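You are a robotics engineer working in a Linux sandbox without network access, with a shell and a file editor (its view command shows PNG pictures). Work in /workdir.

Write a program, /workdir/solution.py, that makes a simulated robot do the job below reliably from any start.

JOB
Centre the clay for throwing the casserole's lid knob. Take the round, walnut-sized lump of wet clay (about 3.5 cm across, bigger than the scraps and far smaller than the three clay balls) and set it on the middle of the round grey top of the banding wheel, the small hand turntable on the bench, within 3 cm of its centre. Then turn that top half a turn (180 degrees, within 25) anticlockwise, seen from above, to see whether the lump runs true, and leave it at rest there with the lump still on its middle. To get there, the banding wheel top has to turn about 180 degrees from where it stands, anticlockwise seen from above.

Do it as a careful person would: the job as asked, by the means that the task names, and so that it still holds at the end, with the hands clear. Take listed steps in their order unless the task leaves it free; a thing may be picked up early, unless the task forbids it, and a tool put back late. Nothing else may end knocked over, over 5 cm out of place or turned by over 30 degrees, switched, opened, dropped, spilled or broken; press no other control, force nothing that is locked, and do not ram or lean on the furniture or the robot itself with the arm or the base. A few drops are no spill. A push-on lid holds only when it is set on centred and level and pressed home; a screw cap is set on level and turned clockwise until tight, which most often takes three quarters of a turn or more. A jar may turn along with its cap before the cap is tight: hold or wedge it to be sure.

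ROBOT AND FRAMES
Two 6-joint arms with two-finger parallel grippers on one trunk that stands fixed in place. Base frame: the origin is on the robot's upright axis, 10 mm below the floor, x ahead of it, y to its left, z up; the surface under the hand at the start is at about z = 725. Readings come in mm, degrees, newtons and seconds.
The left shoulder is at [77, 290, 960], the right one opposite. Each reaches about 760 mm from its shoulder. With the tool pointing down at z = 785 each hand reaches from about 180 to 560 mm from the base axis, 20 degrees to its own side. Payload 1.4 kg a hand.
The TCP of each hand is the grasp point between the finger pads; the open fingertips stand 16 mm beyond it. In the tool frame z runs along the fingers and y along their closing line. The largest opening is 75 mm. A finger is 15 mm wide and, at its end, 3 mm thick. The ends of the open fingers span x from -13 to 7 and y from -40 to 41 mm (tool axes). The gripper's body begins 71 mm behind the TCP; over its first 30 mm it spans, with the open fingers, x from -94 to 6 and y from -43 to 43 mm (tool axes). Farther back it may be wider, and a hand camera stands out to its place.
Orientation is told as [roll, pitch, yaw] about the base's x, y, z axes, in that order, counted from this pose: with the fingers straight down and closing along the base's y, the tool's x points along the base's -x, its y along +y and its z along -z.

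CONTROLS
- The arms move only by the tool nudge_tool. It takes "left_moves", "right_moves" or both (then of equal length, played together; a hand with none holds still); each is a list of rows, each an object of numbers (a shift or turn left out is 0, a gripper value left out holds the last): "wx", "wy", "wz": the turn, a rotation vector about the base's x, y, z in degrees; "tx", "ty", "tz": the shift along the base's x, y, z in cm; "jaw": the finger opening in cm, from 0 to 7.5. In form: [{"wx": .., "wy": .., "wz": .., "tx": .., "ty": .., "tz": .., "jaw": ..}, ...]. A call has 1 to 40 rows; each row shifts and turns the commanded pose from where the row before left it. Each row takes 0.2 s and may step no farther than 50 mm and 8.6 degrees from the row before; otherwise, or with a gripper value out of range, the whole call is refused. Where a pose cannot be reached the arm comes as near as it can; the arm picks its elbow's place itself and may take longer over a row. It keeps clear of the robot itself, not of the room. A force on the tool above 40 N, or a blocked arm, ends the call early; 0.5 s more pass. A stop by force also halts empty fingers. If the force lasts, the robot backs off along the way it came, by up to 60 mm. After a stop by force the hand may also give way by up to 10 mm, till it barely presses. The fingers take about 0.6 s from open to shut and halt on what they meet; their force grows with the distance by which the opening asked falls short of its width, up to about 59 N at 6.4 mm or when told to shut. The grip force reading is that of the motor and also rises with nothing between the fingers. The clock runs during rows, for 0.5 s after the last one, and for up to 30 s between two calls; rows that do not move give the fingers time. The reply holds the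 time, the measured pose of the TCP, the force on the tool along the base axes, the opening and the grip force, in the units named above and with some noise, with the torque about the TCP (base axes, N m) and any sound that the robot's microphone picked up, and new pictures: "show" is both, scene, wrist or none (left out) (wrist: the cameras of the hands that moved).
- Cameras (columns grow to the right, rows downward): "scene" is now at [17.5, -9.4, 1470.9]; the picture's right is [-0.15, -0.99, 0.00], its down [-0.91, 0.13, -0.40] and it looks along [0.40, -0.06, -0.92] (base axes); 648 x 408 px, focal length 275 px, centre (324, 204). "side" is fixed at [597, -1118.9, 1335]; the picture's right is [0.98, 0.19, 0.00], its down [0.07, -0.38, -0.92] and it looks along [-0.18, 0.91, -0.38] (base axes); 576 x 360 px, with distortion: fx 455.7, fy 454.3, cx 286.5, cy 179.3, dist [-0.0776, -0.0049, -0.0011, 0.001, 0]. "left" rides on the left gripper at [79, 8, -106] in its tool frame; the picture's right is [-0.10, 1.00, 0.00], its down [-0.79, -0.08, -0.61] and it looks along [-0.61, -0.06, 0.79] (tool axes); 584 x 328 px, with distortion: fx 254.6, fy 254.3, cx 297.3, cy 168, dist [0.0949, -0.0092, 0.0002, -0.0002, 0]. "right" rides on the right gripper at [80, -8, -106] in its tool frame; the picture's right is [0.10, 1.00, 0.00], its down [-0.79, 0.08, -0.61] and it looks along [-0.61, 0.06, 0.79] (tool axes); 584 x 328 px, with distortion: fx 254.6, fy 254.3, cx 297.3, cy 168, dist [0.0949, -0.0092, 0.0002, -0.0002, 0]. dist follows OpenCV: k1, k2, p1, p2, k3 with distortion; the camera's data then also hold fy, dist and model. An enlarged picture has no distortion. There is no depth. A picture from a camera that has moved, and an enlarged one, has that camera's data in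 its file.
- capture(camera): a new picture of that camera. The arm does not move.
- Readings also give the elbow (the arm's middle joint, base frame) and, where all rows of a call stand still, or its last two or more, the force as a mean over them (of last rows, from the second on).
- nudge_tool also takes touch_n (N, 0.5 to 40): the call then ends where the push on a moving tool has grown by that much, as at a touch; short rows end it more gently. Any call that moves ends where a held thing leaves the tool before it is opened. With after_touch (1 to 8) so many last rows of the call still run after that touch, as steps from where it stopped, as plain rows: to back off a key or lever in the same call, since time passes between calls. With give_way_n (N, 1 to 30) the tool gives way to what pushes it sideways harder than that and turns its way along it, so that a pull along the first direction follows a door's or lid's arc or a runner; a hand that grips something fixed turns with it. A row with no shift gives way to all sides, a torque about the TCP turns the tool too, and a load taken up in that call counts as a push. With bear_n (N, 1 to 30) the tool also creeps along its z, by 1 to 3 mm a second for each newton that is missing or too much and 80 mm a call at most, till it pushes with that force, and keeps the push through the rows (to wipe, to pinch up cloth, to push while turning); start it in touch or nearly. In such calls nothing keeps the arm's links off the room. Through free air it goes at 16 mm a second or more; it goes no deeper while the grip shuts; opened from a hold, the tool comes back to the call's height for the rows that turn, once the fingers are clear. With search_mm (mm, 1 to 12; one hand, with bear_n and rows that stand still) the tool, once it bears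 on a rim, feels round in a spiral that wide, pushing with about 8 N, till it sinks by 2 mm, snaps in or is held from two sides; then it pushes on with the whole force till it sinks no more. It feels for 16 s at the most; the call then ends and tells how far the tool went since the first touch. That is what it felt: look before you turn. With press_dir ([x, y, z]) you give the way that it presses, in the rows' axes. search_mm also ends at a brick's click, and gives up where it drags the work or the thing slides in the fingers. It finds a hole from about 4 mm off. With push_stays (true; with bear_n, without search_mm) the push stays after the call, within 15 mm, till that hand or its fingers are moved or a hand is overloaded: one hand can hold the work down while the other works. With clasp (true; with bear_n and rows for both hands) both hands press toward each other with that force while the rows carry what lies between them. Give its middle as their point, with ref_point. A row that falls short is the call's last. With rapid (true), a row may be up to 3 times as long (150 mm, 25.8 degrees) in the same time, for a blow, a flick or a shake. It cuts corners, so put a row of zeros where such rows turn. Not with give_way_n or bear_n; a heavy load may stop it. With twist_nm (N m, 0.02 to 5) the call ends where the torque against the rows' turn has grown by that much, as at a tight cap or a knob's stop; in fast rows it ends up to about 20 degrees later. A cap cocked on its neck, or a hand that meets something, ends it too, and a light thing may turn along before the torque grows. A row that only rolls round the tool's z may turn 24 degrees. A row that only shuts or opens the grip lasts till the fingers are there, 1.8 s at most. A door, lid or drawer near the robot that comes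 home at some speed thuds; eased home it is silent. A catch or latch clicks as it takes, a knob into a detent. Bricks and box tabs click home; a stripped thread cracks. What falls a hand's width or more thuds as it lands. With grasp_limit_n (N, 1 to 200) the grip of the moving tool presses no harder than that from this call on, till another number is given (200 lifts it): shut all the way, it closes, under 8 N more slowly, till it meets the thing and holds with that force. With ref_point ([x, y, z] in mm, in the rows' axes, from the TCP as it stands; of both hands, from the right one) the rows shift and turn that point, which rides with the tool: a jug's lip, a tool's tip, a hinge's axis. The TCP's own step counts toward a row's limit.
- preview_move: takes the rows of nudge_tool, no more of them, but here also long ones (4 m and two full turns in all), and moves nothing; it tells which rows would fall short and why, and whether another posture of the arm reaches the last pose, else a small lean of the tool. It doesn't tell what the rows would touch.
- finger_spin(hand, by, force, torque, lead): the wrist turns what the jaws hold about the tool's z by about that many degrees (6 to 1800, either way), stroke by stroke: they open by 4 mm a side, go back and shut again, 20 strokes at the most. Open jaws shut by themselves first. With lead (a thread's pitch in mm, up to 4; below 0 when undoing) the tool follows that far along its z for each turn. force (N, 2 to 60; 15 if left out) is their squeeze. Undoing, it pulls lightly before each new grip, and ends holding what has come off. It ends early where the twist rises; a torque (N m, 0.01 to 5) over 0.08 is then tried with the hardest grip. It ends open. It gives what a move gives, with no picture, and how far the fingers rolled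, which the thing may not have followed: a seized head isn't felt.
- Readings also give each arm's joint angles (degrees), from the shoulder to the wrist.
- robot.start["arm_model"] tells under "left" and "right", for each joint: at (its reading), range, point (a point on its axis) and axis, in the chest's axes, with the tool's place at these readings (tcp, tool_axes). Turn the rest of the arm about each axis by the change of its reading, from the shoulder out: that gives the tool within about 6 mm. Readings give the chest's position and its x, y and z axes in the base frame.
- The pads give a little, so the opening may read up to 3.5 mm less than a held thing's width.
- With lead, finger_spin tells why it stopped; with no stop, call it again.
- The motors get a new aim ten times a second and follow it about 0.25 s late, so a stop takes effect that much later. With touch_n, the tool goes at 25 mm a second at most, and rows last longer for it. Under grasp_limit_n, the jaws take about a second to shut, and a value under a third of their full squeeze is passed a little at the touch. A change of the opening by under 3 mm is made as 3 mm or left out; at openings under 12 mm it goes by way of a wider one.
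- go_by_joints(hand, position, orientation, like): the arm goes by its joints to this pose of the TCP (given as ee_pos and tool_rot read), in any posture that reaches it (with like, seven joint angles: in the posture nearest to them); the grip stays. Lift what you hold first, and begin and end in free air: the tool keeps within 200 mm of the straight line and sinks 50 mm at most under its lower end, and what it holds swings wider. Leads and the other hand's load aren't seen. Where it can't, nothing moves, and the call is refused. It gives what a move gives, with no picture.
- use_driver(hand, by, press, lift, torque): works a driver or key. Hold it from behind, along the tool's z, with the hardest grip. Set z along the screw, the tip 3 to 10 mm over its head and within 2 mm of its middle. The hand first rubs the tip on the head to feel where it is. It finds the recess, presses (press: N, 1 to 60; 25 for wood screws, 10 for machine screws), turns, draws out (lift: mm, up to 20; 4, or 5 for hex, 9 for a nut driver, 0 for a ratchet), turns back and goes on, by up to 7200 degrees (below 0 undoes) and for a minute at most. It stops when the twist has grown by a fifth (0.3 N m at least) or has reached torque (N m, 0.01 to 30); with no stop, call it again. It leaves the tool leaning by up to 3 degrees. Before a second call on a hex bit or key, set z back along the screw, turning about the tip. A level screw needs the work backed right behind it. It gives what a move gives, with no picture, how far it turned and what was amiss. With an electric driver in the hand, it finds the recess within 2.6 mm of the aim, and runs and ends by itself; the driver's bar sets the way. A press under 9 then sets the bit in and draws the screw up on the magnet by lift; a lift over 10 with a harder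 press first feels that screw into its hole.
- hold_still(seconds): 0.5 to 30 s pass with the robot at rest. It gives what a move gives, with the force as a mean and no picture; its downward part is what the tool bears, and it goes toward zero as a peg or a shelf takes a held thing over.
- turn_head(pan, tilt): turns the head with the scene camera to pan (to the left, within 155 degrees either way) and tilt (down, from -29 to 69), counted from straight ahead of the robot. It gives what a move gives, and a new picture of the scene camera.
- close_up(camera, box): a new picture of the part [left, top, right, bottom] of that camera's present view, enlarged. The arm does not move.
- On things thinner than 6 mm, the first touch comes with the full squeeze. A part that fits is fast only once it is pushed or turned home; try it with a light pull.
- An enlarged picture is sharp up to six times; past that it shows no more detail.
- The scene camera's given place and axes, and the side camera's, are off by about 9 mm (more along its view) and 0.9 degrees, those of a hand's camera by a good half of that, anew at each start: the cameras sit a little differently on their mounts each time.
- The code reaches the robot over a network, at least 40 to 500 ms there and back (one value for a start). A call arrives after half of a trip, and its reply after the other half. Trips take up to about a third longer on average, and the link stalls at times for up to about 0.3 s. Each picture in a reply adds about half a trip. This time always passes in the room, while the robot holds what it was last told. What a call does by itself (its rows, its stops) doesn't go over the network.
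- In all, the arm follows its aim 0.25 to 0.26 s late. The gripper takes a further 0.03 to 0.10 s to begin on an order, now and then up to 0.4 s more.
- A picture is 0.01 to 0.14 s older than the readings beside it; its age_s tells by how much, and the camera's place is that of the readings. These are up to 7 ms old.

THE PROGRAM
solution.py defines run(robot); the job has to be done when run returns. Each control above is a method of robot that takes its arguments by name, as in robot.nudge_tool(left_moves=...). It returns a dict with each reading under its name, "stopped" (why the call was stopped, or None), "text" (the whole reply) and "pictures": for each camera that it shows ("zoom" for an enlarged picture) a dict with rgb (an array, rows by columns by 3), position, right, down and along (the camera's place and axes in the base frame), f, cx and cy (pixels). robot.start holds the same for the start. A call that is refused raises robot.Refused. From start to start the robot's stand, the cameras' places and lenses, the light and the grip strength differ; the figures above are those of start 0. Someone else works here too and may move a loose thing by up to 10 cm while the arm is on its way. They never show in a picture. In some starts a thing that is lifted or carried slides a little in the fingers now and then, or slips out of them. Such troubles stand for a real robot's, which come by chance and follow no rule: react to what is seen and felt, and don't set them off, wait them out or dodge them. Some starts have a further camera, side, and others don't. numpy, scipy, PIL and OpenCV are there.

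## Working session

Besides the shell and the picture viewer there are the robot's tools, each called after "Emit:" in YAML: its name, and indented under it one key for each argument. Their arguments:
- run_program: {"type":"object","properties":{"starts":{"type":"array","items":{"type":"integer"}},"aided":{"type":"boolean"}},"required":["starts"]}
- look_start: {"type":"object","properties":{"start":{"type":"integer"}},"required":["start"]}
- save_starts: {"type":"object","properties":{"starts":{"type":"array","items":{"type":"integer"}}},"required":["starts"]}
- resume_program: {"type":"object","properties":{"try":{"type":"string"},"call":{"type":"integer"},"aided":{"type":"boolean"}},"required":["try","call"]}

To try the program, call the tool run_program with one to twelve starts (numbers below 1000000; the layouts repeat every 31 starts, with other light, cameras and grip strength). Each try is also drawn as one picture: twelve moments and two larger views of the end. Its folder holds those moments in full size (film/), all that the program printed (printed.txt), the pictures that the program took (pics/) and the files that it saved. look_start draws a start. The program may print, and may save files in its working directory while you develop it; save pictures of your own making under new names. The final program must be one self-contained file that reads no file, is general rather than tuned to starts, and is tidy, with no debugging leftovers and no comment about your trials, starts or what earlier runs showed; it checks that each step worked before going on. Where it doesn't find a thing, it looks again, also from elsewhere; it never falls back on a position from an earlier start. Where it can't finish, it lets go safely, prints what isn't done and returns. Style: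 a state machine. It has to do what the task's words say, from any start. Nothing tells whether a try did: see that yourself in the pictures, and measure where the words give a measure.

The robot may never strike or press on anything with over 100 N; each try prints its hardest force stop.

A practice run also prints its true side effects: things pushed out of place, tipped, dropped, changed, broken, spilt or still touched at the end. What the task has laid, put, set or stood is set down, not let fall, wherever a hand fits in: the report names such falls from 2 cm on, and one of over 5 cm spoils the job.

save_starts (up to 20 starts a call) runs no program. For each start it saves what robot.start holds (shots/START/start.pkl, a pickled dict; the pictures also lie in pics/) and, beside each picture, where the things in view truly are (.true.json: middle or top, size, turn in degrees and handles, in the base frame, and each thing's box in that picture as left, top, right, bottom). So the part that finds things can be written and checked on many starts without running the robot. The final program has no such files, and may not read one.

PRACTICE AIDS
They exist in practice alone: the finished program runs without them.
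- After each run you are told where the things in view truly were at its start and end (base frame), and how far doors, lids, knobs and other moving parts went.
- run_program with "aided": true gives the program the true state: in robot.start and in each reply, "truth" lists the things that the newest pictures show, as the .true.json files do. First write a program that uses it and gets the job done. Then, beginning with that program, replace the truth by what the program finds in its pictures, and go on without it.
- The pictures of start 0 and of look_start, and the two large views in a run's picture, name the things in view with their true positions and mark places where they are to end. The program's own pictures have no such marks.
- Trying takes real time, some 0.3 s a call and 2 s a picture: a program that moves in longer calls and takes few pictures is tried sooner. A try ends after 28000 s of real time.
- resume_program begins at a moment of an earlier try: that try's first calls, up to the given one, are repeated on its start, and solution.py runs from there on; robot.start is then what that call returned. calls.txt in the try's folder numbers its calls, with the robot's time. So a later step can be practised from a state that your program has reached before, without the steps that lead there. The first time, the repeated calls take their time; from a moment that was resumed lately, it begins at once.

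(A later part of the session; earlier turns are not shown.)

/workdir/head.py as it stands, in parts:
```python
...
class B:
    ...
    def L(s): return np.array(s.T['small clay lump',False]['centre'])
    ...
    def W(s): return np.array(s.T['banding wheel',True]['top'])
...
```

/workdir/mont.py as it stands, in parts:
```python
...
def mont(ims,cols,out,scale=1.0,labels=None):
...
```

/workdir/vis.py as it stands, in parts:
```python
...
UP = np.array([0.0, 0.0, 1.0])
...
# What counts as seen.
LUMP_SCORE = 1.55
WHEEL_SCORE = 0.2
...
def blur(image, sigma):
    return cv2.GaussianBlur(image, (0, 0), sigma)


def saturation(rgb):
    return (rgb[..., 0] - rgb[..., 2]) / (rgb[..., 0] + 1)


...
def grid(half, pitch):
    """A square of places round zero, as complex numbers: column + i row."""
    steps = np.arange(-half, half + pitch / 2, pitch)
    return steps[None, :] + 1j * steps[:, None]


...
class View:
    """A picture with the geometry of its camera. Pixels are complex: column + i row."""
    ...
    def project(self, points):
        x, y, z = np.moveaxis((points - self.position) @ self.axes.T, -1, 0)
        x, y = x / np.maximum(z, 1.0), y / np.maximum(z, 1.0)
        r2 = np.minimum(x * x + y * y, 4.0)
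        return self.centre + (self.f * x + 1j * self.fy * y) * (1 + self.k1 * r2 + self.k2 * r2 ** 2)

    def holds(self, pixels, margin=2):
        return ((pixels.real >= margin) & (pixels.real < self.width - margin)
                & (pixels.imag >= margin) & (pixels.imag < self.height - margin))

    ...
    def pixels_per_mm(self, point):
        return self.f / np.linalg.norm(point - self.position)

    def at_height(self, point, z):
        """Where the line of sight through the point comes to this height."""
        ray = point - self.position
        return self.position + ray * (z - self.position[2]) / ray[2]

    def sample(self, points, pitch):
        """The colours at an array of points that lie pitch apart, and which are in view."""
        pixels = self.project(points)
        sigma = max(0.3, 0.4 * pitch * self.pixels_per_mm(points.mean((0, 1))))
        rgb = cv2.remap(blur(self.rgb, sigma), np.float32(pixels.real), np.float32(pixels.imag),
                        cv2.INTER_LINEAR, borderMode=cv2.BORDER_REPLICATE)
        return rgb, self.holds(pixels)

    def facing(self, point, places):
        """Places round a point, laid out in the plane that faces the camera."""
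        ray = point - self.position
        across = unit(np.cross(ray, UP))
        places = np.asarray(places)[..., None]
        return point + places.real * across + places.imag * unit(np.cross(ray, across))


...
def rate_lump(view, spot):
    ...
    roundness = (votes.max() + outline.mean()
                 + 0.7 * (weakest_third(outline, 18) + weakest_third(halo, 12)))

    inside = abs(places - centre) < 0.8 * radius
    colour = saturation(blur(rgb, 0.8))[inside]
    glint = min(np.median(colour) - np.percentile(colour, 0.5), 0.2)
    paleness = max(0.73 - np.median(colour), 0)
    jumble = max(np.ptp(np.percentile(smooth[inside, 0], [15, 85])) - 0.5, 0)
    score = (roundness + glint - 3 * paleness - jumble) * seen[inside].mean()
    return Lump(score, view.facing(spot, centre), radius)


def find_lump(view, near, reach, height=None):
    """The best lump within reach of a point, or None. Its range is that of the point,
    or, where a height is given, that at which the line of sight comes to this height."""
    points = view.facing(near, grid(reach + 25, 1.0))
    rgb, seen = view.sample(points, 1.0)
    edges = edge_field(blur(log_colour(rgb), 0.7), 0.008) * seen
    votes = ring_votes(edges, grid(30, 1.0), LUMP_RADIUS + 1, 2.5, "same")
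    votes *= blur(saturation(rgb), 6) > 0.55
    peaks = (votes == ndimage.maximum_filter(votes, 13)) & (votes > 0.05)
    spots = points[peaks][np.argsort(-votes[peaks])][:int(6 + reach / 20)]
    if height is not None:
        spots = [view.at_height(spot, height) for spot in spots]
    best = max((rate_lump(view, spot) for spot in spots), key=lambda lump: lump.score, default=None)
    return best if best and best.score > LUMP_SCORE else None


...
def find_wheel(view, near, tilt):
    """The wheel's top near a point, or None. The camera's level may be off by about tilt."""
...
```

```bash
cd /workdir && cat head.py && echo ------- && cat collect.py && echo ------- && cat collect2.py && echo ------ && cat kin.py && cat mk.py && cat t7.py && cat mont.py && cat ev.py
```

```text
import numpy as np, pickle
from scipy.spatial.transform import Rotation as Rot
R0=np.diag([-1.,1,-1])
def ori(yaw,lean,roll=0):
    return Rot.from_euler('xyz',[roll,-lean,yaw],degrees=True).as_matrix()@R0
def proj(c,P):
    d=np.asarray(P,float)-c['position'];z=d@c['along']
    return np.array([c['cx']+c['f']*(d@c['right'])/z,c['cy']+c['f']*(d@c['down'])/z])
class B:
    def __init__(s,robot):
        np.set_printoptions(precision=1,suppress=True,linewidth=200)
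        s.robot=robot;s.log=[];s.r=robot.start;s.cmd={h:s.pose(h) for h in('left','right')};s.T={};s.cam={}
        s.rec('start',robot.start)
    def pose(s,h):
        r=s.r;return np.array(r[h+'_ee_pos']),Rot.from_euler('xyz',r[h+'_tool_rot'],degrees=True).as_matrix()@R0
    def rec(s,tag,r):
        for t in r.get('truth',[]): s.T[t['name'],'top' in t]=t
        s.cam.update(r.get('pictures',{}))
        s.log.append((tag,r));return r
    @property
    def L(s): return np.array(s.T['small clay lump',False]['centre'])
    @property
    def W(s): return np.array(s.T['banding wheel',True]['top'])
    @property
    def A(s): return s.T['banding wheel top',False]['now']
    def path(s,h,poses,jaw=None,tag='move',**k):
        rows=[];p0,Ra=s.cmd[h];ps=p0
        for p,R in poses:
            row=dict(zip(['tx','ty','tz','wx','wy','wz'],map(float,np.r_[(p-p0)/10,Rot.from_matrix(R@Ra.T).as_rotvec(degrees=True)])))
            if jaw is not None: row['jaw']=jaw
            rows.append(row);p0,Ra=p,R
        r=s.robot.nudge_tool(**{h+'_moves':rows},**k);s.r=r;s.rec(tag,r)
        a,b=s.pose(h)
        if r['stopped']:
            d=(p-ps)/max(1e-6,np.linalg.norm(p-ps));p=ps+d*((a-ps)@d)
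        s.cmd[h]=(p,R)
        fprint(tag,r['clock'],h[0],'cmd',p,'err',a-p,Rot.from_matrix(b@R.T).as_rotvec(degrees=True),'F',r[h+'_wrist_force'],'w',r[h+'_width'],r[h+'_grip_force'],'L',s.L,'A',s.A,(r['stopped'] or '')[:60])
        return r
    def move(s,h,p,R,step=40,**k):
        p0,Ra=s.cmd[h];dp=np.array(p,float)-p0;w=Rot.from_matrix(R@Ra.T).as_rotvec(degrees=True)
        n=int(max(1,np.ceil(np.linalg.norm(dp)/step),np.ceil(np.linalg.norm(w)/7)))
        return s.path(h,[(p0+dp*i/n,Rot.from_rotvec(w*i/n,degrees=True).as_matrix()@Ra) for i in range(1,n+1)],**k)
    def zoom(s,cam,P,hw,tag):
        c=s.cam[cam];u=proj(c,P);H,Wd=c['rgb'].shape[:2];hh=hw*H/Wd
        u=np.clip(u,[hw,hh],[Wd-hw,H-hh])
        return s.rec(tag,s.robot.close_up(camera=cam,box=[int(u[0]-hw),int(u[1]-hh),int(u[0]+hw),int(u[1]+hh)]))
    def save(s): pickle.dump(s.log,open('log.pkl','wb'))
def fprint(*a):
    with open('dbg.txt','a') as f: print(*a,file=f)
-------
def lean_for(b,h,P,yaw):
    u=np.array([np.cos(np.radians(yaw)),np.sin(np.radians(yaw)),0])
    p0,Ra=b.cmd[h]
    for lean in range(18,56,3):
        R=ori(yaw,lean)
        row=dict(zip(['tx','ty','tz','wx','wy','wz'],map(float,np.r_[(P+10*u-p0)/10,Rot.from_matrix(R@Ra.T).as_rotvec(degrees=True)])))
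        t=b.robot.preview_move(**{h+'_moves':[row]})['text']
        if 'fall short' not in t: fprint(lean,t);return lean
    return lean
def descend(b,h,z_end,tag):
    zs=[b.pose(h)[0][2]]
    for i in range(25):
        p,R=b.cmd[h];b.move(h,p-[0,0,3],R,tag=tag);zs.append(b.pose(h)[0][2])
        if zs[-1]<z_end or (len(zs)>3 and zs[-4]-zs[-1]<2.5): break
def run(robot):
    b=B(robot)
    try: job(b,robot)
    finally: b.save()
def job(b,robot):
    rng=np.random.default_rng(int(robot.start['left_ee_pos'][0]*10))
    J=lambda:np.r_[rng.normal(0,8,2),0]
    b.move('left',[300,480,1020],ori(35,0))
    b.move('right',[300,-480,1020],ori(-35,0))
    b.rec('head',robot.turn_head(pan=5,tilt=55))
    f=b.cam['scene']['f']
    b.zoom('scene',b.W+J(),f*.3,'sW0')
    W=b.W;yw=np.degrees(np.arctan2(W[1]-300,W[0]-60))
    for att in range(4):
        b.zoom('scene',b.L+[-40,-40,0]+3*J(),f*.33,'sL3');b.zoom('scene',b.L+J(),54,'sL6')
        L=b.L
        yaw=np.degrees(np.arctan2(L[1]-300,L[0]-60));u=np.array([np.cos(np.radians(yaw)),np.sin(np.radians(yaw)),0]);Z=np.array([0,0,1.])
        b.move('left',[400,240,1000],ori(yaw,10),jaw=7.5)
        lean=max(lean_for(b,'left',L,yaw),lean_for(b,'left',W+15*Z,yw))
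        R=ori(yaw,lean);moved=False
        for k,(bk,up) in enumerate([(100,100),(0,75),(0,32)]):
            b.move('left',L-bk*u+up*Z,R,show='wrist',tag='V%d'%k);b.zoom('left',b.L+J()*.5,120 if k==0 else 150,'wL%d'%k)
            if np.linalg.norm(b.L-L)>6: moved=True;break
        if not moved:
            b.move('left',L+14*Z,R,jaw=6,step=10)
            descend(b,'left',L[2]+11,'down')
            b.move('left',*b.cmd['left'],show='wrist',tag='V3');b.zoom('left',b.L,150,'wL3')
            b.move('left',*b.cmd['left'],jaw=0,grasp_limit_n=6,tag='grip')
            if 'side' in b.cam: b.zoom('side',b.L,60,'side')
            b.move('left',L+130*Z,R,step=20,show='wrist',tag='lift')
            R=ori(yw,lean);uw=np.array([np.cos(np.radians(yw)),np.sin(np.radians(yw)),0])
            if b.r['left_width']>20: b.move('left',W-200*uw+80*Z,R,step=30,show='wrist',tag='lW0')
            if b.r['left_width']>20: b.move('left',W-60*uw+100*Z,R,step=30,show='wrist',tag='lW1')
            if b.r['left_width']>20: b.move('left',b.W+45*Z,R,step=30,show='wrist',tag='lW2');b.zoom('scene',b.W,f*.3,'sWh')
            if b.r['left_width']>20: break
        b.move('left',b.cmd['left'][0]*[1,1,0]+[-60,0,960],R,jaw=7.5)
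        b.move('left',[380,260,1020],ori(0,0))
        b.move('left',[300,480,1020],ori(35,0))
        b.rec('head',robot.capture(camera='scene'))
    W=b.W
    descend(b,'left',W[2],'set')
    b.move('left',*b.cmd['left'],jaw=6)
    b.move('left',W+90*Z,R,step=20,show='wrist',tag='after')
    b.move('left',[330,300,1000],ori(0,0))
    b.zoom('scene',b.W+J(),f*.3,'sW1')
    yr=np.degrees(np.arctan2(W[1]+300,W[0]-60));R=ori(yr,8)
    def P(a,z): return W+[75*np.cos(np.radians(a+yr)),75*np.sin(np.radians(a+yr)),z]
    b.move('right',W+130*Z,R,show='wrist',jaw=0,tag='rW0')
    b.move('right',P(-90,40),R,jaw=0,show='wrist',tag='rW1')
    descend(b,'right',W[2],'press');z=b.cmd['right'][0][2]-W[2]
    for a in range(-90,90,90):
        b.path('right',[(P(a+k,z),R) for k in range(3,91,3)],tag='turn')
    b.move('right',P(90,80),R,step=10)
    b.move('right',[300,-480,1020],ori(-35,0))
    b.zoom('scene',b.W+J(),f*.3,'sW2')
-------
def lean_for(b,h,P,yaw):
    u=np.array([np.cos(np.radians(yaw)),np.sin(np.radians(yaw)),0])
    p0,Ra=b.cmd[h]
    for lean in range(18,56,3):
        R=ori(yaw,lean)
        row=dict(zip(['tx','ty','tz','wx','wy','wz'],map(float,np.r_[(P+10*u-p0)/10,Rot.from_matrix(R@Ra.T).as_rotvec(degrees=True)])))
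        t=b.robot.preview_move(**{h+'_moves':[row]})['text']
        if 'fall short' not in t: fprint(lean,t);return lean
    return lean
def descend(b,h,z_end,tag):
    zs=[b.pose(h)[0][2]]
    for i in range(25):
        p,R=b.cmd[h];b.move(h,p-[0,0,3],R,tag=tag);zs.append(b.pose(h)[0][2])
        if zs[-1]<z_end or (len(zs)>3 and zs[-4]-zs[-1]<2.5): break
def run(robot):
    b=B(robot)
    try: job(b,robot)
    finally: b.save()

def job(b,robot):
    rng=np.random.default_rng(int(robot.start['left_ee_pos'][0]*10))
    J=lambda:np.r_[rng.normal(0,8,2),0]
    Z=np.array([0,0,1.])
    b.move('left',[300,480,1020],ori(35,0))
    b.move('right',[300,-480,1020],ori(-35,0))
    b.rec('head',robot.turn_head(pan=5,tilt=55))
    f=b.cam['scene']['f'];hw=324/min(6,1450/f)
    b.zoom('scene',b.W+J(),f*.3,'sW0')
    W=b.W;L0=b.L
    for att in range(3):
        if att<2:
            for x in(400,660):
                for y in(-60,260): b.zoom('scene',np.array([x,y,740])+J(),hw,'tile')
        else: b.zoom('scene',b.L+3*J(),hw,'tile')
        b.move('left',[400,240,1000],ori(0,10),jaw=7.5)
        for again in range(3):
            L=b.L
            yaw=np.degrees(np.arctan2(L[1]-300,L[0]-60));u=np.array([np.cos(np.radians(yaw)),np.sin(np.radians(yaw)),0])
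            lean=max(lean_for(b,'left',L,yaw),rng.uniform(10,33))
            R=ori(yaw,lean);moved=False
            for k,(bk,up) in enumerate([(100,100),(25,72),(0,34)]):
                b.move('left',L-bk*u+up*Z,R,show='wrist',tag='V%d'%k);b.zoom('left',b.L+J()*.5,(85,110,130)[k],'wL%d'%k)
                if np.linalg.norm(b.L-L)>6: moved=True;break
            if not moved: break
        b.move('left',L+14*Z,R,jaw=6.5,step=10)
        descend(b,'left',L[2]+9,'down')
        b.move('left',*b.cmd['left'],show='wrist',tag='V3');b.zoom('left',b.L,150,'wL3')
        b.move('left',*b.cmd['left'],jaw=0,grasp_limit_n=6,tag='grip',show='wrist')
        b.move('left',L+130*Z+10*u,R,step=20,tag='lift')
        if att==2: break
        a=np.radians(rng.uniform(-100,-75));Q=L0+rng.uniform(45,90)*np.array([np.cos(a),np.sin(a),0]) if att==0 else L0+[rng.uniform(-280,-200),rng.uniform(-160,-80),0]
        R=ori(np.degrees(np.arctan2(Q[1]-300,Q[0]-60))+(rng.uniform(-60,60) if att else 0),lean+(5 if att==0 else -10))
        b.move('left',Q+130*Z,R,tag='carry')
        b.move('left',Q+(12 if att==0 else 110)*Z,R,tag='carry')
        b.move('left',*b.cmd['left'],jaw=6,tag='open')
        b.move('left',Q+140*Z,R,tag='carry')
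        b.move('left',[380,260,1020],ori(0,0),tag='park')
        b.move('left',[300,480,1020],ori(35,0),tag='park')
        b.rec('head',robot.capture(camera='scene'))
    yw=np.degrees(np.arctan2(W[1]-300,W[0]-60));uw=np.array([np.cos(np.radians(yw)),np.sin(np.radians(yw)),0])
    R=ori(yw,lean_for(b,'left',W+15*Z,yw))
    b.move('left',W-110*uw+120*Z,ori(yw,18),step=30,show='wrist',tag='lW0')
    b.move('left',W-50*uw+70*Z,R,step=30,show='wrist',tag='lW1')
    b.move('left',b.W+45*Z,R,step=30,show='wrist',tag='lW2')
------
import pickle,numpy as np
from scipy.spatial.transform import Rotation as Rot
from scipy.optimize import least_squares
R0=np.diag([-1.,1,-1])
class Arm:
    def __init__(s,d,h):
        m=d['arm_model'][h];s.m=m;s.at=np.array(m['at']);s.p=np.array(m['point'])+d['chest position'];s.a=np.array(m['axis'])
        s.tcp=np.array(m['tcp'])+d['chest position'];s.R=np.array(m['tool_axes']).T;s.rng=np.array(m['range']);s.idx=[0,1,3,4,5,6]
    def fk(s,q):
        p=s.tcp.copy();R=s.R.copy()
        for k,i in list(enumerate(s.idx))[::-1]:
            r=Rot.from_rotvec(s.a[i]*np.radians(q[k]-s.at[i])).as_matrix()
            p=s.p[i]+r@(p-s.p[i]);R=r@R
        return p,R
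    def ik(s,p,R,q0=None):
        def f(q):
            a,b=s.fk(q);return np.r_[a-p,200*Rot.from_matrix(b@R.T).as_rotvec()]
        r=least_squares(f,s.at[s.idx] if q0 is None else q0,bounds=(s.rng[s.idx,0],s.rng[s.idx,1]),max_nfev=40)
        return r.x,np.linalg.norm(r.fun)
def ori(yaw,lean,roll=0):
    return Rot.from_euler('xyz',[roll,-lean,yaw],degrees=True).as_matrix()@R0
if __name__=='__main__':
    d=pickle.load(open('shots/0/start.pkl','rb'))
    A=Arm(d,'left')
    np.set_printoptions(precision=0,suppress=True)
    for P in [(655,177,742),(705,196,738),(600,275,733),(432,-193,822)]:
        print(P)
        for yaw in range(-180,180,20):
            ok=[]
            for lean in range(-60,61,5):
                q,e=A.ik(np.array(P,float),ori(yaw,lean))
                if e<1: ok.append((lean,q))
            if ok: 
                b=min(ok,key=lambda t:abs(t[0]))
                print('  yaw',yaw,[o[0] for o in ok],b[1])
from vis import *
from ev import tr
import glob,pickle,sys
D=[]
for d in sorted(glob.glob('runs/00[45]_*')):
    log=pickle.load(open(d+'/log.pkl','rb'));A=0
    for i,(tag,r) in enumerate(log):
        t=tr(r,'small clay lump')
        if t: L=np.array(t['centre'])
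        t=tr(r,'banding wheel',True)
        if t: W=np.array(t['top'])
        t=tr(r,'banding wheel top')
        if t: A=t['now']
        if 'left_ee_pos' in r: rd={k:v for k,v in r.items() if k.startswith(('left_','right_'))}
        if 'stretched' in r['text']: print(r['left_joint angles'][3],end=' ')
        if tag!='start' and r.get('pictures'): D.append(dict(run=d[5:],i=i,tag=tag,pic=list(r['pictures'].values())[0],L=L,W=W,A=A,rd=rd))
pickle.dump(D,open('v/D.pkl','wb'))
import vis
from vis import *
import pickle,time,sys
from mont import mont
vis.WHEEL_SCORE=-1
np.set_printoptions(precision=2,suppress=True,linewidth=200)
D=pickle.load(open('v/D.pkl','rb'));rng=np.random.default_rng(1);res={};ims=[];ref={};seenhead=set()
for x in D:
    tag=x['tag']
    if tag not in sys.argv[1].split(','): continue
    v=View(x['pic']);W=x['W'];t=time.time()
    if tag=='head':
        if x['run'] in seenhead: continue
        seenhead.add(x['run']);g=(grid(480,8)+500-100j).ravel();c=list(grey_discs(v,np.c_[g.real,g.imag,g.real*0+800],3));w=Wheel(-np.argmin([np.linalg.norm(k-W) for k in c]),c[0],np.zeros(2))
    elif tag[0]=='s': w=find_wheel(v,W+rng.normal(0,3,3),1)
    else:
        if v.position[2]-W[2]<55 or tag+x['run'][2]=='lW04': continue
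        w=find_wheel(v,W+rng.normal(0,[12,12,7]),3.5)
    res.setdefault(tag+x['run'][2],[]).append(np.r_[w.score,w.centre-W,np.degrees(w.slope),time.time()-t])
    im=x['pic']['rgb'][...,::-1].copy()
    for o in circle_pixels(v,np.r_[w.centre,w.slope])[0]: cv2.circle(im,(int(o.real),int(o.imag)),2,(255,0,0),-1)
    ims.append((w.score,im,x['run']+tag+' %.2f'%w.score))
    if tag=='sW0': ref[x['run']]=streaks(v,w)
    elif tag[0]=='s':
        s=streaks(v,w);a,m=turn_between(ref[x['run']],s);mm=np.fft.irfft((np.fft.rfft(s,axis=0)*np.fft.rfft(ref[x['run']],axis=0).conj()).sum(1))
        print(f"{(a-x['A']+180)%360-180:.1f}/{m:.2f}/{np.roll(mm,-int(a))[40:-40].max():.2f}",end=' ')
print()
for k,r in res.items(): print(k,len(r),'mean',np.mean(r,0),'sd',np.std(r,0),'\n    min',np.min(r,0),'max',np.max(r,0))
ims.sort(key=lambda t:t[0]);mont([i[1] for i in ims[:12]],4,'v/a.png',.6,[i[2] for i in ims[:12]])
import sys,cv2,numpy as np
def mont(ims,cols,out,scale=1.0,labels=None):
    h=max(i.shape[0] for i in ims);w=max(i.shape[1] for i in ims)
    rows=(len(ims)+cols-1)//cols
    M=np.zeros((rows*h,cols*w,3),np.uint8)
    for k,i in enumerate(ims):
        i=i.copy()
        if labels: cv2.putText(i,str(labels[k]),(5,20),0,0.6,(255,255,0),2)
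        M[k//cols*h:k//cols*h+i.shape[0],k%cols*w:k%cols*w+i.shape[1]]=i
    if scale!=1: M=cv2.resize(M,None,fx=scale,fy=scale,interpolation=cv2.INTER_AREA if scale<1 else cv2.INTER_CUBIC)
    cv2.imwrite(out,M)
if __name__=='__main__':
    out,cols,scale=sys.argv[1],int(sys.argv[2]),float(sys.argv[3])
    fs=sys.argv[4:]
    mont([cv2.imread(f) for f in fs],cols,out,scale,[f.replace('/pics','').replace('.png','')[-24:] for f in fs])
import pickle,sys,glob,numpy as np
np.set_printoptions(precision=0,suppress=True,linewidth=200)
def tr(r,n,top=False):
    for t in r.get('truth',[]):
        if t['name']==n and ('top' in t)==top: return t
if __name__=='__main__':
  for d in sorted(glob.glob(f'runs/{sys.argv[1]}_*'),key=lambda x:int(x.split('start')[1])):
    log=pickle.load(open(d+'/log.pkl','rb'));L=None;A=0;out=[]
    for i,(tag,r) in enumerate(log):
        t=tr(r,'small clay lump');a=tr(r,'banding wheel top')
        if a: A=a['now']
        nxt=log[i+1][0] if i+1<len(log) else ''
        if t:
            c=np.array(t['centre'])
            if L is not None and np.linalg.norm(c-L)>5 and tag[0] in 'Vwm': out.append(f'MOVED@{tag} {c-L}')
            L=c
        if r.get('stopped'): out.append(f'STOP@{tag} {r["stopped"]} L{L} w{r["left_width"]}')
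        if tag in('grip','lW2'): out.append(f'{tag} L-tcp{L-r["left_ee_pos"]} w{r["left_width"]} lean{-r["left_tool_rot"][1]}')
        if tag in('set','after','press','turn') and nxt!=tag: out.append(f'{tag} A{A}')
    print(d[5:],'; '.join(out),'end',A)
```

```bash
cd /workdir && nproc && cat > t8.py <<'EOF'
import os
os.environ['OMP_NUM_THREADS']='1';os.environ['OPENBLAS_NUM_THREADS']='1'
import vis
from vis import *
import pickle,time,sys
from multiprocessing import Pool
cv2.setNumThreads(1)
np.set_printoptions(precision=2,suppress=True,linewidth=200)
D=pickle.load(open('v/D.pkl','rb'))
def job(k):
    x=D[k];tag=x['tag'];rng=np.random.default_rng(k)
    v=View(x['pic']);L=x['L'];al=[];orig=vis.rate_lump
    def rl(view,s):
        l=orig(view,s);al.append(l);return l
    vis.rate_lump=rl;t=time.time()
    if tag in('tile','sL3'):
        z=L[2]+rng.normal(0,10);near=v.at_height(v.position+v.axes[2]+v.axes[0]*(v.width/2-v.centre.real)/v.f+v.axes[1]*(v.height/2-v.centre.imag)/v.f,z)
        find_lump(v,near,230,z)
    else: find_lump(v,L+rng.normal(0,[12,12,7]) if tag[-1]=='0' else L+rng.normal(0,5,3),70 if tag[-1]=='0' else 35)
    vis.rate_lump=orig
    inview=bool(v.holds(v.project(L),22*v.pixels_per_mm(L)))
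    d=[abs(v.project(l.centre)-v.project(L))/v.pixels_per_mm(L) for l in al]
    tr=[l.score for l,e in zip(al,d) if e<32];fa=[(l.score,l.centre) for l,e in zip(al,d) if e>=45]
    return k,inview,max(tr,default=-1),max(fa,default=(-1,0),key=lambda t:t[0]),time.time()-t
ks=[k for k,x in enumerate(D) if x['tag'] in('tile','sL3','wL0','wL1','wL2','wL3','V0','V1','V2')]
with Pool() as p: R=p.map(job,ks)
for tag in('tile','sL3','wL0','wL1','wL2','wL3','V0','V1','V2'):
  for run in '45':
    r=[a for a in R if D[a[0]]['tag']==tag and D[a[0]]['run'][2]==run]
    if not r: continue
    tr=sorted((a[2],a[0]) for a in r if a[1]);fa=sorted(((a[3][0],a[0]) for a in r),reverse=True)
    print(tag,run,len(tr),'t %.2f'%np.mean([a[4] for a in r]),'true',' '.join('%.2f(%d)'%a for a in tr[:5]),'med %.2f'%tr[len(tr)//2][0],'| false',' '.join('%.2f(%d)'%a for a in fa[:4]))
EOF
time python3 t8.py
```

```text
2
tile 5 43 t 0.37 true 1.46(582) 1.48(595) 1.54(324) 1.54(539) 1.55(668) med 1.93 | false 1.45(637) 1.30(723) 1.28(623) 1.24(467)
sL3 4 12 t 0.40 true 1.36(71) 1.41(94) 1.41(48) 1.42(255) 1.42(186) med 1.43 | false 1.06(186) 1.05(140) 1.00(25) 0.99(232)
wL0 4 12 t 0.19 true 1.48(235) 1.62(74) 1.62(120) 1.66(97) 1.67(166) med 1.78 | false 1.29(120) 1.16(5) 1.10(143) 1.09(97)
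wL0 5 36 t 0.18 true -1.00(394) 1.64(498) 1.68(326) 1.71(283) 1.72(541) med 1.99 | false 0.86(627) 0.84(426) 0.83(283) 0.78(641)
wL1 4 8 t 0.15 true 1.93(76) 1.94(168) 1.94(122) 1.94(99) 2.00(237) med 2.00 | false 1.12(214) 0.93(99) 0.81(237) 0.79(7)
wL1 5 36 t 0.13 true -1.00(396) 1.82(629) 1.85(586) 1.85(715) 1.86(353) med 2.13 | false 0.89(686) 0.76(697) 0.72(758) 0.72(643)
wL2 4 12 t 0.15 true 1.65(262) 1.80(101) 1.86(170) 1.91(78) 1.95(55) med 1.97 | false 0.93(216) 0.89(147) 0.85(262) 0.78(170)
wL2 5 36 t 0.14 true -1.00(398) 1.68(545) 1.69(559) 1.81(355) 1.82(502) med 2.08 | false 0.80(631) 0.77(355) 0.75(602) 0.74(717)
wL3 4 12 t 0.15 true 1.47(264) 1.58(103) 1.62(126) 1.63(57) 1.67(218) med 1.88 | false 0.98(126) 0.97(241) 0.94(57) 0.87(195)
wL3 5 36 t 0.14 true -1.00(400) 1.37(633) 1.59(461) 1.60(590) 1.64(418) med 2.01 | false 1.02(647) 0.96(590) 0.92(701) 0.92(375)
V0 4 12 t 0.19 true -1.00(142) 0.76(73) 0.78(50) 1.06(165) 1.10(96) med 1.38 | false 1.23(188) 1.21(142) 1.16(119) 1.15(257)
V0 5 36 t 0.18 true -1.00(393) 0.83(583) 0.83(282) 0.90(454) 1.04(368) med 1.76 | false 1.44(479) 1.27(737) 1.25(608) 1.19(640)
V1 4 8 t 0.14 true 1.63(75) 1.68(121) 1.70(98) 1.79(167) 1.87(236) med 1.87 | false 0.91(213) 0.80(236) 0.77(6) 0.77(98)
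V1 5 36 t 0.13 true -1.00(395) 1.26(284) 1.44(456) 1.49(757) 1.49(370) med 1.94 | false 1.50(782) 1.40(628) 1.30(610) 1.29(642)
V2 4 12 t 0.15 true 1.52(261) 1.74(77) 1.84(100) 1.92(238) 1.93(169) med 2.03 | false 1.11(31) 1.10(146) 1.08(123) 1.06(261)
V2 5 36 t 0.14 true -1.00(397) 1.61(587) 1.61(558) 1.66(372) 1.68(716) med 2.00 | false 1.77(311) 1.64(773) 1.58(644) 1.46(440)
real	0m49.224s
user	1m35.234s
sys	0m1.161s
```

```bash
cd /workdir && cat >> t8.py <<'EOF'
from mont import mont
ims=[];lab=[]
RR={a[0]:a for a in R}
for k in (637,723,623,582,595,235,120,311,782):
    x=D[k];v=View(x['pic']);im=x['pic']['rgb'][...,::-1].copy()
    p=v.project(x['L']);cv2.circle(im,(int(p.real),int(p.imag)),4,(0,255,0),-1)
    if RR[k][3][0]>0:
        p=v.project(RR[k][3][1]);cv2.circle(im,(int(p.real),int(p.imag)),int(20*v.pixels_per_mm(RR[k][3][1])),(255,0,0),1)
    ims.append(im);lab.append('%d %s %.2f %.2f'%(k,x['tag'],RR[k][2],RR[k][3][0]))
mont(ims,3,'v/a.png',.7,lab)
EOF
sed -i "s/^ks=\[k for k,x in enumerate(D) if x\['tag'\] in.*/ks=[637,723,623,582,595,235,120,311,782] if len(sys.argv)>1 else [k for k,x in enumerate(D) if x['tag'] in('tile','sL3','wL0','wL1','wL2','wL3')]/" t8.py && sed -i "s/if not r: continue/if not any(a[1] for a in r): continue/" t8.py && python3 t8.py x >/dev/null
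```

```text
(no output)
```

View /workdir/v/a.png

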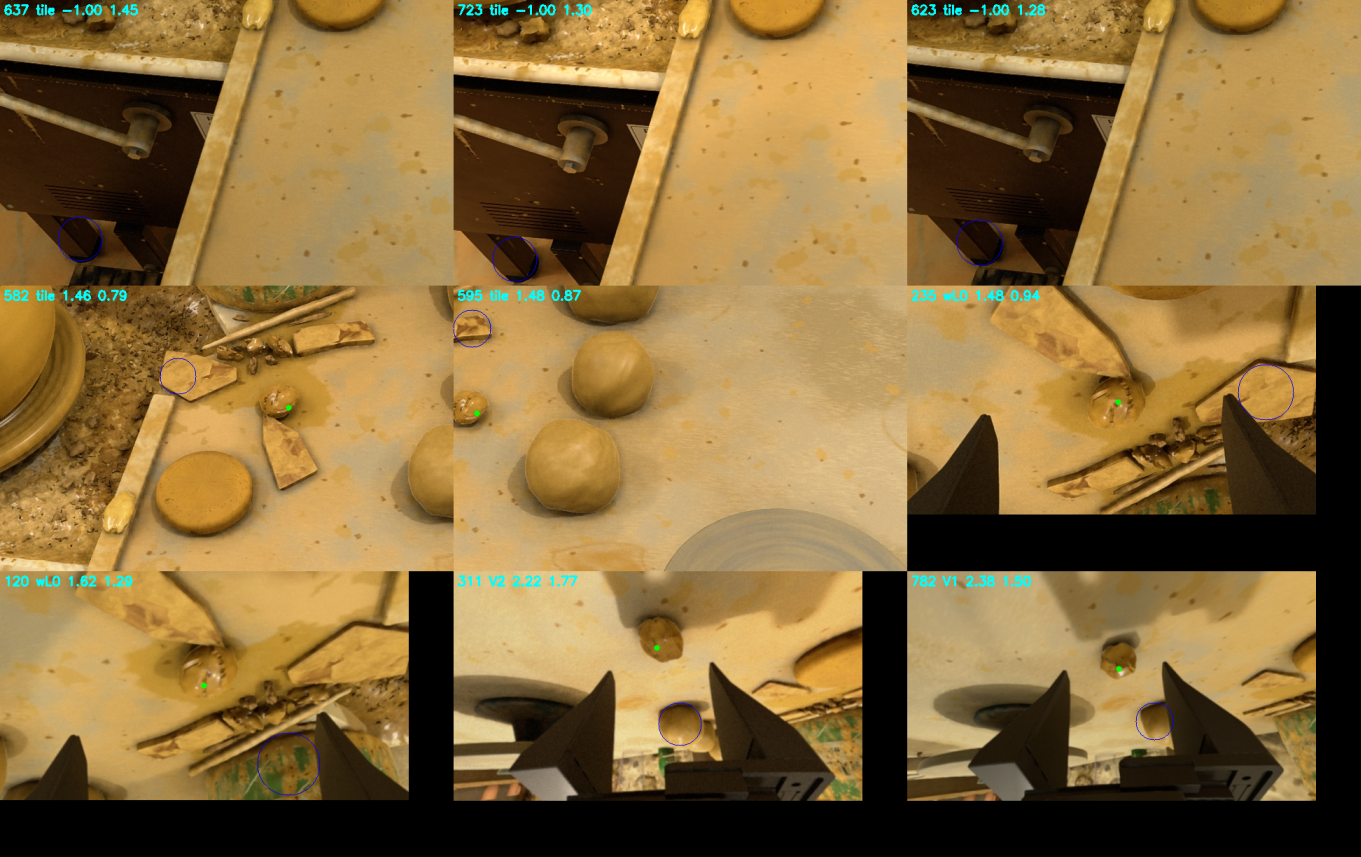

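```bash
cd /workdir && python3 - <<'EOF'
s=open('vis.py').read()
s=s.replace("""                        cv2.INTER_LINEAR, borderMode=cv2.BORDER_REPLICATE)
        return rgb, self.holds(pixels)""","""                        cv2.INTER_LINEAR, borderMode=cv2.BORDER_REPLICATE)
        return rgb, self.holds(pixels)""")
s=s.replace("* seen[inside].mean()","* (seen & (rgb[..., 0] > 55))[inside].mean()")
s=s.replace("""    points = view.facing(near, grid(reach + 25, 1.0))
""","""    places = grid(reach + 25, 1.0)
    points = view.facing(near, places)
""")
s=s.replace("votes *= blur(saturation(rgb), 6) > 0.55","votes *= (blur(saturation(rgb), 6) > 0.55) & (abs(places) < reach)")
s=s.replace("LUMP_SCORE = 1.55","LUMP_SCORE = 1.3")
open('vis.py','w').write(s)
EOF
sed -i 's/find_lump(v,near,230,z)/find_lump(v,near,260,z)/' t8.py; sed -i '/^from mont/,$d' t8.py; python3 t8.py
cat > t9.py <<'EOF'
import vis
from vis import *
import pickle
np.set_printoptions(precision=0,suppress=True,linewidth=200)
D=pickle.load(open('v/D.pkl','rb'));rng=np.random.default_rng(0)
norm=np.linalg.norm
def locate(S,guess):
    prior,spread=np.r_[guess,0,0,0,17],np.r_[25,25,12,3,3,3,1]
    def mis(x):
        out=[(x-prior)/spread]
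        for tcp,eye,l in S:
            ray=tcp+Rotation.from_rotvec(x[3:6],degrees=True).apply(x[:3]-tcp)-eye
            k=norm(ray)/norm(l.centre-eye)
            out+=[(k*(l.centre-eye)-ray)/(1+.02*norm(x[:3]-tcp)),[(k*l.radius-x[6])/.6]]
        return np.concatenate(out)
    r=least_squares(mis,prior,x_scale=spread,loss='soft_l1');return r.x,r.cost
S=[];E={};vis.WHEEL_SCORE=-1;dd=[]
for x in D:
    tag=x['tag'];tcp=np.array(x['rd']['left_ee_pos']);L=x['L'];R=Rotation.from_euler('xyz',x['rd']['left_tool_rot'],degrees=True)
    if tag[:2]=='wL':
        if tag=='wL0': S=[];g=L+rng.normal(0,[12,12,8]);est=g;hist=[]
        v=View(x['pic']);l=find_lump(v,est,70 if tag=='wL0' else 30)
        if not l: print('(none %s)'%tag,end='');continue
        S.append((tcp,v.position,l));e,c=locate(S,g);hist.append(e[:3]);est=tcp+Rotation.from_rotvec(e[3:6]*.5,degrees=True).apply(e[:3]-tcp)
        if tag=='wL3':
            inhand=R.inv().apply(e[:3]-tcp);dd.append(np.r_[hist[1]-e[:3],hist[-2]-e[:3],e[:3]-L,e[3:],c])
    if tag=='lW0': est={}
    if tag[:2]=='lW':
        v=View(x['pic']);W=x['W']
        if v.position[2]-W[2]>55 and tag+x['run'][2]!='lW04':
            w=find_wheel(v,W+rng.normal(0,[12,12,7]),3.5)
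            fix=Rotation.from_rotvec([-w.slope[1],w.slope[0],0])
            est[tag+x['run'][2]]=(w.centre,tcp+fix.apply(w.centre-tcp),w.score,v.position[2]-W[2])
        if tag=='lW2' and x['rd']['left_width']>20:
            need=W-(L-tcp);o=R.apply(inhand)
            print(x['run'],'L-tcp',L-tcp,'inhand',o,*['%s %s %.2f h%d'%(k,b-o-need,s,h) for k,(a,b,s,h) in est.items()])
            for k,(a,b,s,h) in est.items(): E.setdefault(k,[]).append(np.r_[a-o-need,b-o-need])
np.set_printoptions(precision=1)
for k,e in E.items(): print(k,np.mean(e,0),np.std(e,0))
print(np.mean(dd,0),'\n',np.std(dd,0),'\n',np.max(np.abs(dd),0))
EOF
python3 t9.py
```

```text
tile 5 43 t 0.41 true 1.46(582) 1.48(595) 1.54(324) 1.54(539) 1.55(668) med 1.93 | false 1.23(496) 1.21(668) 1.20(768) 1.18(453)
sL3 4 12 t 0.45 true 1.36(71) 1.41(94) 1.41(48) 1.42(255) 1.42(186) med 1.43 | false 1.08(140) 1.03(25) 0.98(232) 0.98(163)
wL0 4 12 t 0.18 true 1.48(235) 1.62(74) 1.62(120) 1.66(97) 1.67(166) med 1.78 | false 1.36(120) 0.88(143) 0.87(5) 0.84(97)
wL0 5 36 t 0.16 true -1.00(394) 1.64(498) 1.68(326) 1.71(283) 1.72(541) med 1.99 | false 0.84(426) 0.78(283) 0.75(627) 0.72(297)
wL1 4 8 t 0.12 true 1.93(76) 1.94(168) 1.94(99) 1.94(122) 2.00(237) med 2.00 | false 0.59(214) 0.53(76) 0.48(260) 0.48(30)
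wL1 5 36 t 0.10 true -1.00(396) 1.82(629) 1.84(353) 1.85(586) 1.85(715) med 2.08 | false 0.42(557) 0.40(686) 0.38(328) 0.28(428)
wL2 4 12 t 0.12 true 1.68(262) 1.80(101) 1.86(170) 1.91(78) 1.94(55) med 1.95 | false 0.70(78) 0.68(170) 0.54(216) 0.49(9)
wL2 5 36 t 0.11 true -1.00(398) 1.65(559) 1.66(545) 1.69(631) 1.81(355) med 2.03 | false 0.83(355) 0.56(387) 0.46(330) 0.46(631)
wL3 4 12 t 0.12 true 1.20(149) 1.40(264) 1.42(57) 1.43(103) 1.58(126) med 1.64 | false 0.76(241) 0.31(126) -1.00(264) -1.00(218)
wL3 5 36 t 0.11 true -1.00(400) 1.00(633) 1.05(647) 1.28(418) 1.55(590) med 1.89 | false 0.79(443) 0.68(375) 0.47(357) 0.45(529)
004_start1 L-tcp [-10. -14.  -6.] inhand [ -7.   9. -14.] lW14 [  7. -13.  -7.] 0.42 h179 lW24 [ -3. -43.  13.] 0.06 h125
004_start11 L-tcp [  3.  11. -17.] inhand [-4. -1. -3.] lW14 [ 3.  9. -1.] 0.59 h133 lW24 [4. 6. 2.] 0.41 h80
004_start13 L-tcp [-0.  6. -8.] inhand [ 3. -4. -6.] lW14 [-4.  1. -1.] 0.52 h159 lW24 [-1.  0.  1.] 0.43 h105
004_start17 L-tcp [  1.  -0. -12.] inhand [ -1.  -0. -13.] lW14 [ 4.  3. -5.] 0.30 h146 lW24 [-16.   6.  14.] 0.18 h92
004_start19 L-tcp [  3.   5. -11.] inhand [-7.  4. -3.] lW14 [ 3. -2.  2.] 0.50 h148 lW24 [2. 2. 2.] 0.37 h94
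004_start2 L-tcp [-6. -8. -2.] inhand [-4.  3. -6.] lW14 [5. 3. 4.] 0.33 h116 lW24 [ 5. -4.  5.] 0.34 h71
(none wL3)004_start3 L-tcp [  2.  11. -12.] inhand [-3.  2. -7.] lW14 [ 6. -4.  1.] 0.60 h133 lW24 [ 5. -4.  2.] 0.42 h81
004_start4 L-tcp [-9. -8. -8.] inhand [ -0.  -9. -15.] lW14 [-2.  6. -1.] 0.39 h178 lW24 [-2.  5.  2.] 0.42 h127
004_start5 L-tcp [  9.  13. -18.] inhand [ 13. -14.  -9.] lW14 [-8. 12.  1.] 0.39 h138 lW24 [-8.  8.  2.] 0.38 h83
(none wL1)004_start6 L-tcp [ -5. -11.  -5.] inhand [ 12.  -4. -18.] lW14 [-34.  57.  11.] 0.19 h141 lW24 [-1. -1.  3.] 0.50 h89
004_start7 L-tcp [ 3.  6. -8.] inhand [  4.  -3. -13.] lW14 [-4.  4.  6.] 0.31 h133 lW24 [-4.  4.  7.] 0.27 h89
004_start8 L-tcp [  2.   9. -12.] inhand [ 12. -17.  -5.] lW14 [-11.   9.  -2.] 0.55 h128 lW24 [-9.  9.  0.] 0.33 h73
005_start10 L-tcp [ -9.  -3. -10.] inhand [-8. 13. -8.] lW05 [ 1. -9. -2.] 0.26 h195 lW15 [-40.  34.  21.] 0.10 h135 lW25 [ -4. -51.   9.] 0.09 h111
(none wL0)(none wL1)(none wL2)(none wL3)(none wL3)005_start15 L-tcp [  8. -32.   6.] inhand [ 31. -20.   7.] lW05 [-17.   4.   8.] 0.39 h201 lW15 [-14.   5.   3.] 0.49 h131 lW25 [-15.   4.  -1.] 0.41 h111
005_start16 L-tcp [  7.   5. -20.] inhand [  9. -10.  -3.] lW05 [ -2.   5. -11.] 0.35 h178 lW15 [ -4.   9. -16.] 0.28 h135 lW25 [ 3.  2. -5.] 0.34 h110
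(none wL2)(none wL3)005_start20 L-tcp [ 15.  -8. -10.] inhand [ 10. -22.  -4.] lW05 [ 5.  4. -6.] 0.34 h198 lW15 [ 4.  4. -6.] 0.40 h138 lW25 [ 3.  4. -5.] 0.46 h114
(none wL3)(none wL3)005_start21 L-tcp [-2.  4. -8.] inhand [ -1. -10.  -8.] lW05 [ -1.  -0. -10.] 0.30 h177 lW15 [ 1. -4. -6.] 0.34 h75 lW25 [ 3. -4. -6.] 0.34 h61
lW14 [-3.5  5.7  1.2 -2.8  6.9  0.9] [10.9 12.8  5.6 10.9 16.3  4.5]
lW24 [-2.3 -0.4  4.  -2.5 -1.   4.3] [ 5.6  9.4  3.5  5.8 13.2  4.4]
lW05 [-5.4  2.7 -6.5 -3.1  0.7 -4.2] [8.3 5.1 4.4 7.3 5.3 6.8]
lW15 [ -9.    7.3  -0.7 -10.7   9.7  -0.8] [13.   8.8 10.7 16.  12.8 12.6]
lW25 [-1.4 -6.3 -2.8 -1.9 -9.  -1.5] [ 7.9 17.4  2.6  7.1 21.4  5.8]
[-1.8  0.2  1.2 -1.5  0.3  1.   1.1 -0.4  2.  -0.1  0.5 -0.4 17.1  2.5] 
 [4.4 2.5 3.9 2.8 1.4 1.8 7.7 5.5 5.8 1.1 1.8 1.1 0.4 1.2] 
 [11.6  6.6 10.2  6.4  3.8  5.7 21.7 16.1 11.8  2.3  4.4  2.7 18.5  6.3]
```

```bash
cd /workdir && python3 - <<'EOF'
import pickle,numpy as np
from vis import *
import vis
d=pickle.load(open('shots/0/start.pkl','rb'))
print(d['arm_model']['left']['point'],d['arm_model']['left']['range'])
D=pickle.load(open('v/D.pkl','rb'))
vis.LUMP_SCORE=0
np.set_printoptions(precision=2,suppress=True,linewidth=200)
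st={}
for x in D:
    if x['tag'] in('sL6','tile','wL0','wL2','sW1','sW2','sW0'):
        v=View(x['pic']);L=x['L'] if x['tag']!='sW0' else x['W']+14*UP
        if not v.holds(v.project(L),40): continue
        l=find_lump(v,L,35 if x['tag'][:2]!='sW' else 115)
        if not l: continue
        if x['tag'][:2]!='sW' and l.score<1.2: continue
        rgb,_=v.sample(v.facing(l.centre,grid(10,1.)),1.)
        st.setdefault(x['tag'],[]).append([l.score,np.median(saturation(rgb)),np.median(rgb[...,0]),np.median(saturation(v.rgb))])
for k,s in st.items(): print(k,len(s),'min',np.min(s,0),'med',np.median(s,0),'max',np.max(s,0))
v=View(D[637]['pic']);print(np.median(v.rgb[325:360,95:130,0]))
EOF
grep -h "^set\|^down\|^press" runs/004_start5/dbg.txt | cut -c1-150 | head -50
```

```text
[[60.0, 300.0, -40.9], [77.2, 289.7, 0.0], [77.2, 289.7, 0.0], [136.6, 254.1, 254.7], [352.7, 124.9, 270.7], [386.9, 104.6, 196.9], [352.9, 124.5, 161.4]] [[-148.0, 173.0], [-88.0, 118.0], [0.0, 0.0], [2.0, 175.0], [-88.0, 88.0], [2.0, 178.0], [-118.0, 118.0]]
sL6 12 min [  1.66   0.72 143.48   0.6 ] med [  1.79   0.76 184.03   0.64] max [  1.96   0.78 223.18   0.66]
wL0 47 min [  1.55   0.72 102.93   0.45] med [  1.87   0.78 150.27   0.63] max [  2.41   0.86 180.41   0.69]
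wL2 47 min [ 1.64  0.78 63.98  0.5 ] med [  2.02   0.85 105.88   0.69] max [  2.43   0.9  158.22   0.76]
sW1 12 min [  2.24   0.72 138.13   0.35] med [  2.36   0.75 184.28   0.37] max [  2.48   0.77 216.06   0.41]
sW2 12 min [  2.16   0.69 146.73   0.35] med [  2.38   0.72 191.78   0.37] max [  2.53   0.74 231.82   0.41]
sW0 5 min [ 0.08  0.56 91.69  0.38] med [  0.16   0.57 118.16   0.4 ] max [  0.49   0.63 145.06   0.41]
tile 42 min [  1.51   0.74 150.05   0.45] med [  1.95   0.77 169.24   0.66] max [  2.43   0.81 191.42   0.73]
26.0
down 16.6 l cmd [656. 193. 746.] err [2.8 0.9 7.8] [-0.  -0.6  0.4] F [-1.4, 1.1, 2.3] w 60.0 0.1 L [656. 193. 735.] A -0.0 
down 17.4 l cmd [656. 193. 743.] err [2.8 1.3 8.4] [-0.  -0.5  0.4] F [-6.2, 2.0, 2.8] w 60.0 0.0 L [656. 193. 735.] A -0.0 
down 18.3 l cmd [656. 193. 740.] err [ 2.8  1.  11.3] [-0.  -0.6  0.3] F [3.3, -0.8, 2.6] w 60.0 0.1 L [656. 193. 735.] A -0.0 
down 19.1 l cmd [656. 193. 737.] err [ 2.6  1.1 13.9] [-0.  -0.6  0.3] F [5.3, -0.9, 3.8] w 60.0 0.1 L [656. 193. 735.] A -0.0 
down 19.9 l cmd [656. 193. 734.] err [ 2.5  1.2 16.7] [-0.  -0.6  0.3] F [-2.9, 1.0, 5.5] w 60.0 0.0 L [656. 193. 735.] A -0.0 
set 33.9 l cmd [ 405. -176.  844.] err [-0.3 -0.9 -9.3] [-0.6 -0.2 -0.4] F [3.1, -2.6, 0.7] w 33.0 6.4 L [ 414. -164.  816.] A 0.0 
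set 34.8 l cmd [ 405. -176.  841.] err [-0.1 -1.1 -6.7] [-0.6 -0.2 -0.4] F [1.0, 0.1, 1.5] w 33.0 6.3 L [ 414. -164.  816.] A 0.0 
set 35.6 l cmd [ 405. -176.  838.] err [-0.1 -1.4 -4.2] [-0.7 -0.3 -0.4] F [1.8, -1.9, 3.6] w 33.0 6.0 L [ 414. -164.  816.] A 0.0 
press 45.9 r cmd [ 430.4 -246.6  839. ] err [1.4 1.8 3.9] [-0.1 -0.4 -0.3] F [-5.5, 0.3, 1.2] w 0.0 32.2 L [ 412. -162.  816.] A 12.6 
press 46.7 r cmd [ 430.4 -246.6  836. ] err [2.1 1.4 4.4] [-0.1 -0.4 -0.2] F [-1.0, 0.8, 2.7] w 0.0 32.0 L [ 412. -162.  816.] A 12.6 
press 47.5 r cmd [ 430.4 -246.6  833. ] err [2.7 1.6 5.4] [ 0.  -0.6 -0.2] F [-0.7, 0.5, 1.8] w 0.0 32.3 L [ 412. -162.  816.] A 12.6 
press 48.3 r cmd [ 430.4 -246.6  830. ] err [1.9 1.3 5.1] [-0.  -0.5 -0.2] F [-0.6, 0.5, 1.5] w 0.0 32.1 L [ 412. -162.  816.] A 12.6 
press 49.1 r cmd [ 430.4 -246.6  827. ] err [2.5 1.3 5. ] [-0.  -0.5 -0.2] F [2.2, 1.0, 1.4] w 0.0 32.4 L [ 412. -162.  816.] A 12.6 
press 50.0 r cmd [ 430.4 -246.6  824. ] err [2.2 1.2 5.2] [-0.  -0.5 -0.2] F [0.6, 0.6, 1.7] w 0.0 32.3 L [ 412. -162.  816.] A 12.6 
press 50.8 r cmd [ 430.4 -246.6  821. ] err [1.6 1.2 4.7] [-0.  -0.5 -0.2] F [-1.4, 0.7, 2.3] w 0.0 32.4 L [ 412. -162.  816.] A 12.6 
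press 51.6 r cmd [ 430.4 -246.6  818. ] err [2.3 1.4 4.6] [-0.  -0.5 -0.2] F [-0.2, 1.0, 1.9] w 0.0 32.1 L [ 412. -162.  816.] A 12.6 
press 52.5 r cmd [ 430.4 -246.6  815. ] err [2.8 1.2 4.8] [-0.  -0.5 -0.2] F [0.7, 0.6, 1.9] w 0.0 32.1 L [ 412. -162.  816.] A 12.6 
press 53.3 r cmd [ 430.4 -246.6  812. ] err [2.8 1.3 5.8] [ 0.  -0.6 -0.2] F [-4.5, 0.5, 3.9] w 0.0 32.3 L [ 412. -162.  816.] A 12.8 
press 54.1 r cmd [ 430.4 -246.6  809. ] err [3.6 1.4 8.9] [ 0.1 -0.8 -0.1] F [1.0, 0.5, 5.6] w 0.0 32.4 L [ 412. -162.  816.] A 13.5 
press 54.9 r cmd [ 430.4 -246.6  806. ] err [ 4.1  1.4 11.5] [ 0.2 -1.  -0.1] F [0.4, 1.5, 6.7] w 0.0 32.1 L [ 412. -162.  816.] A 14.1 
```

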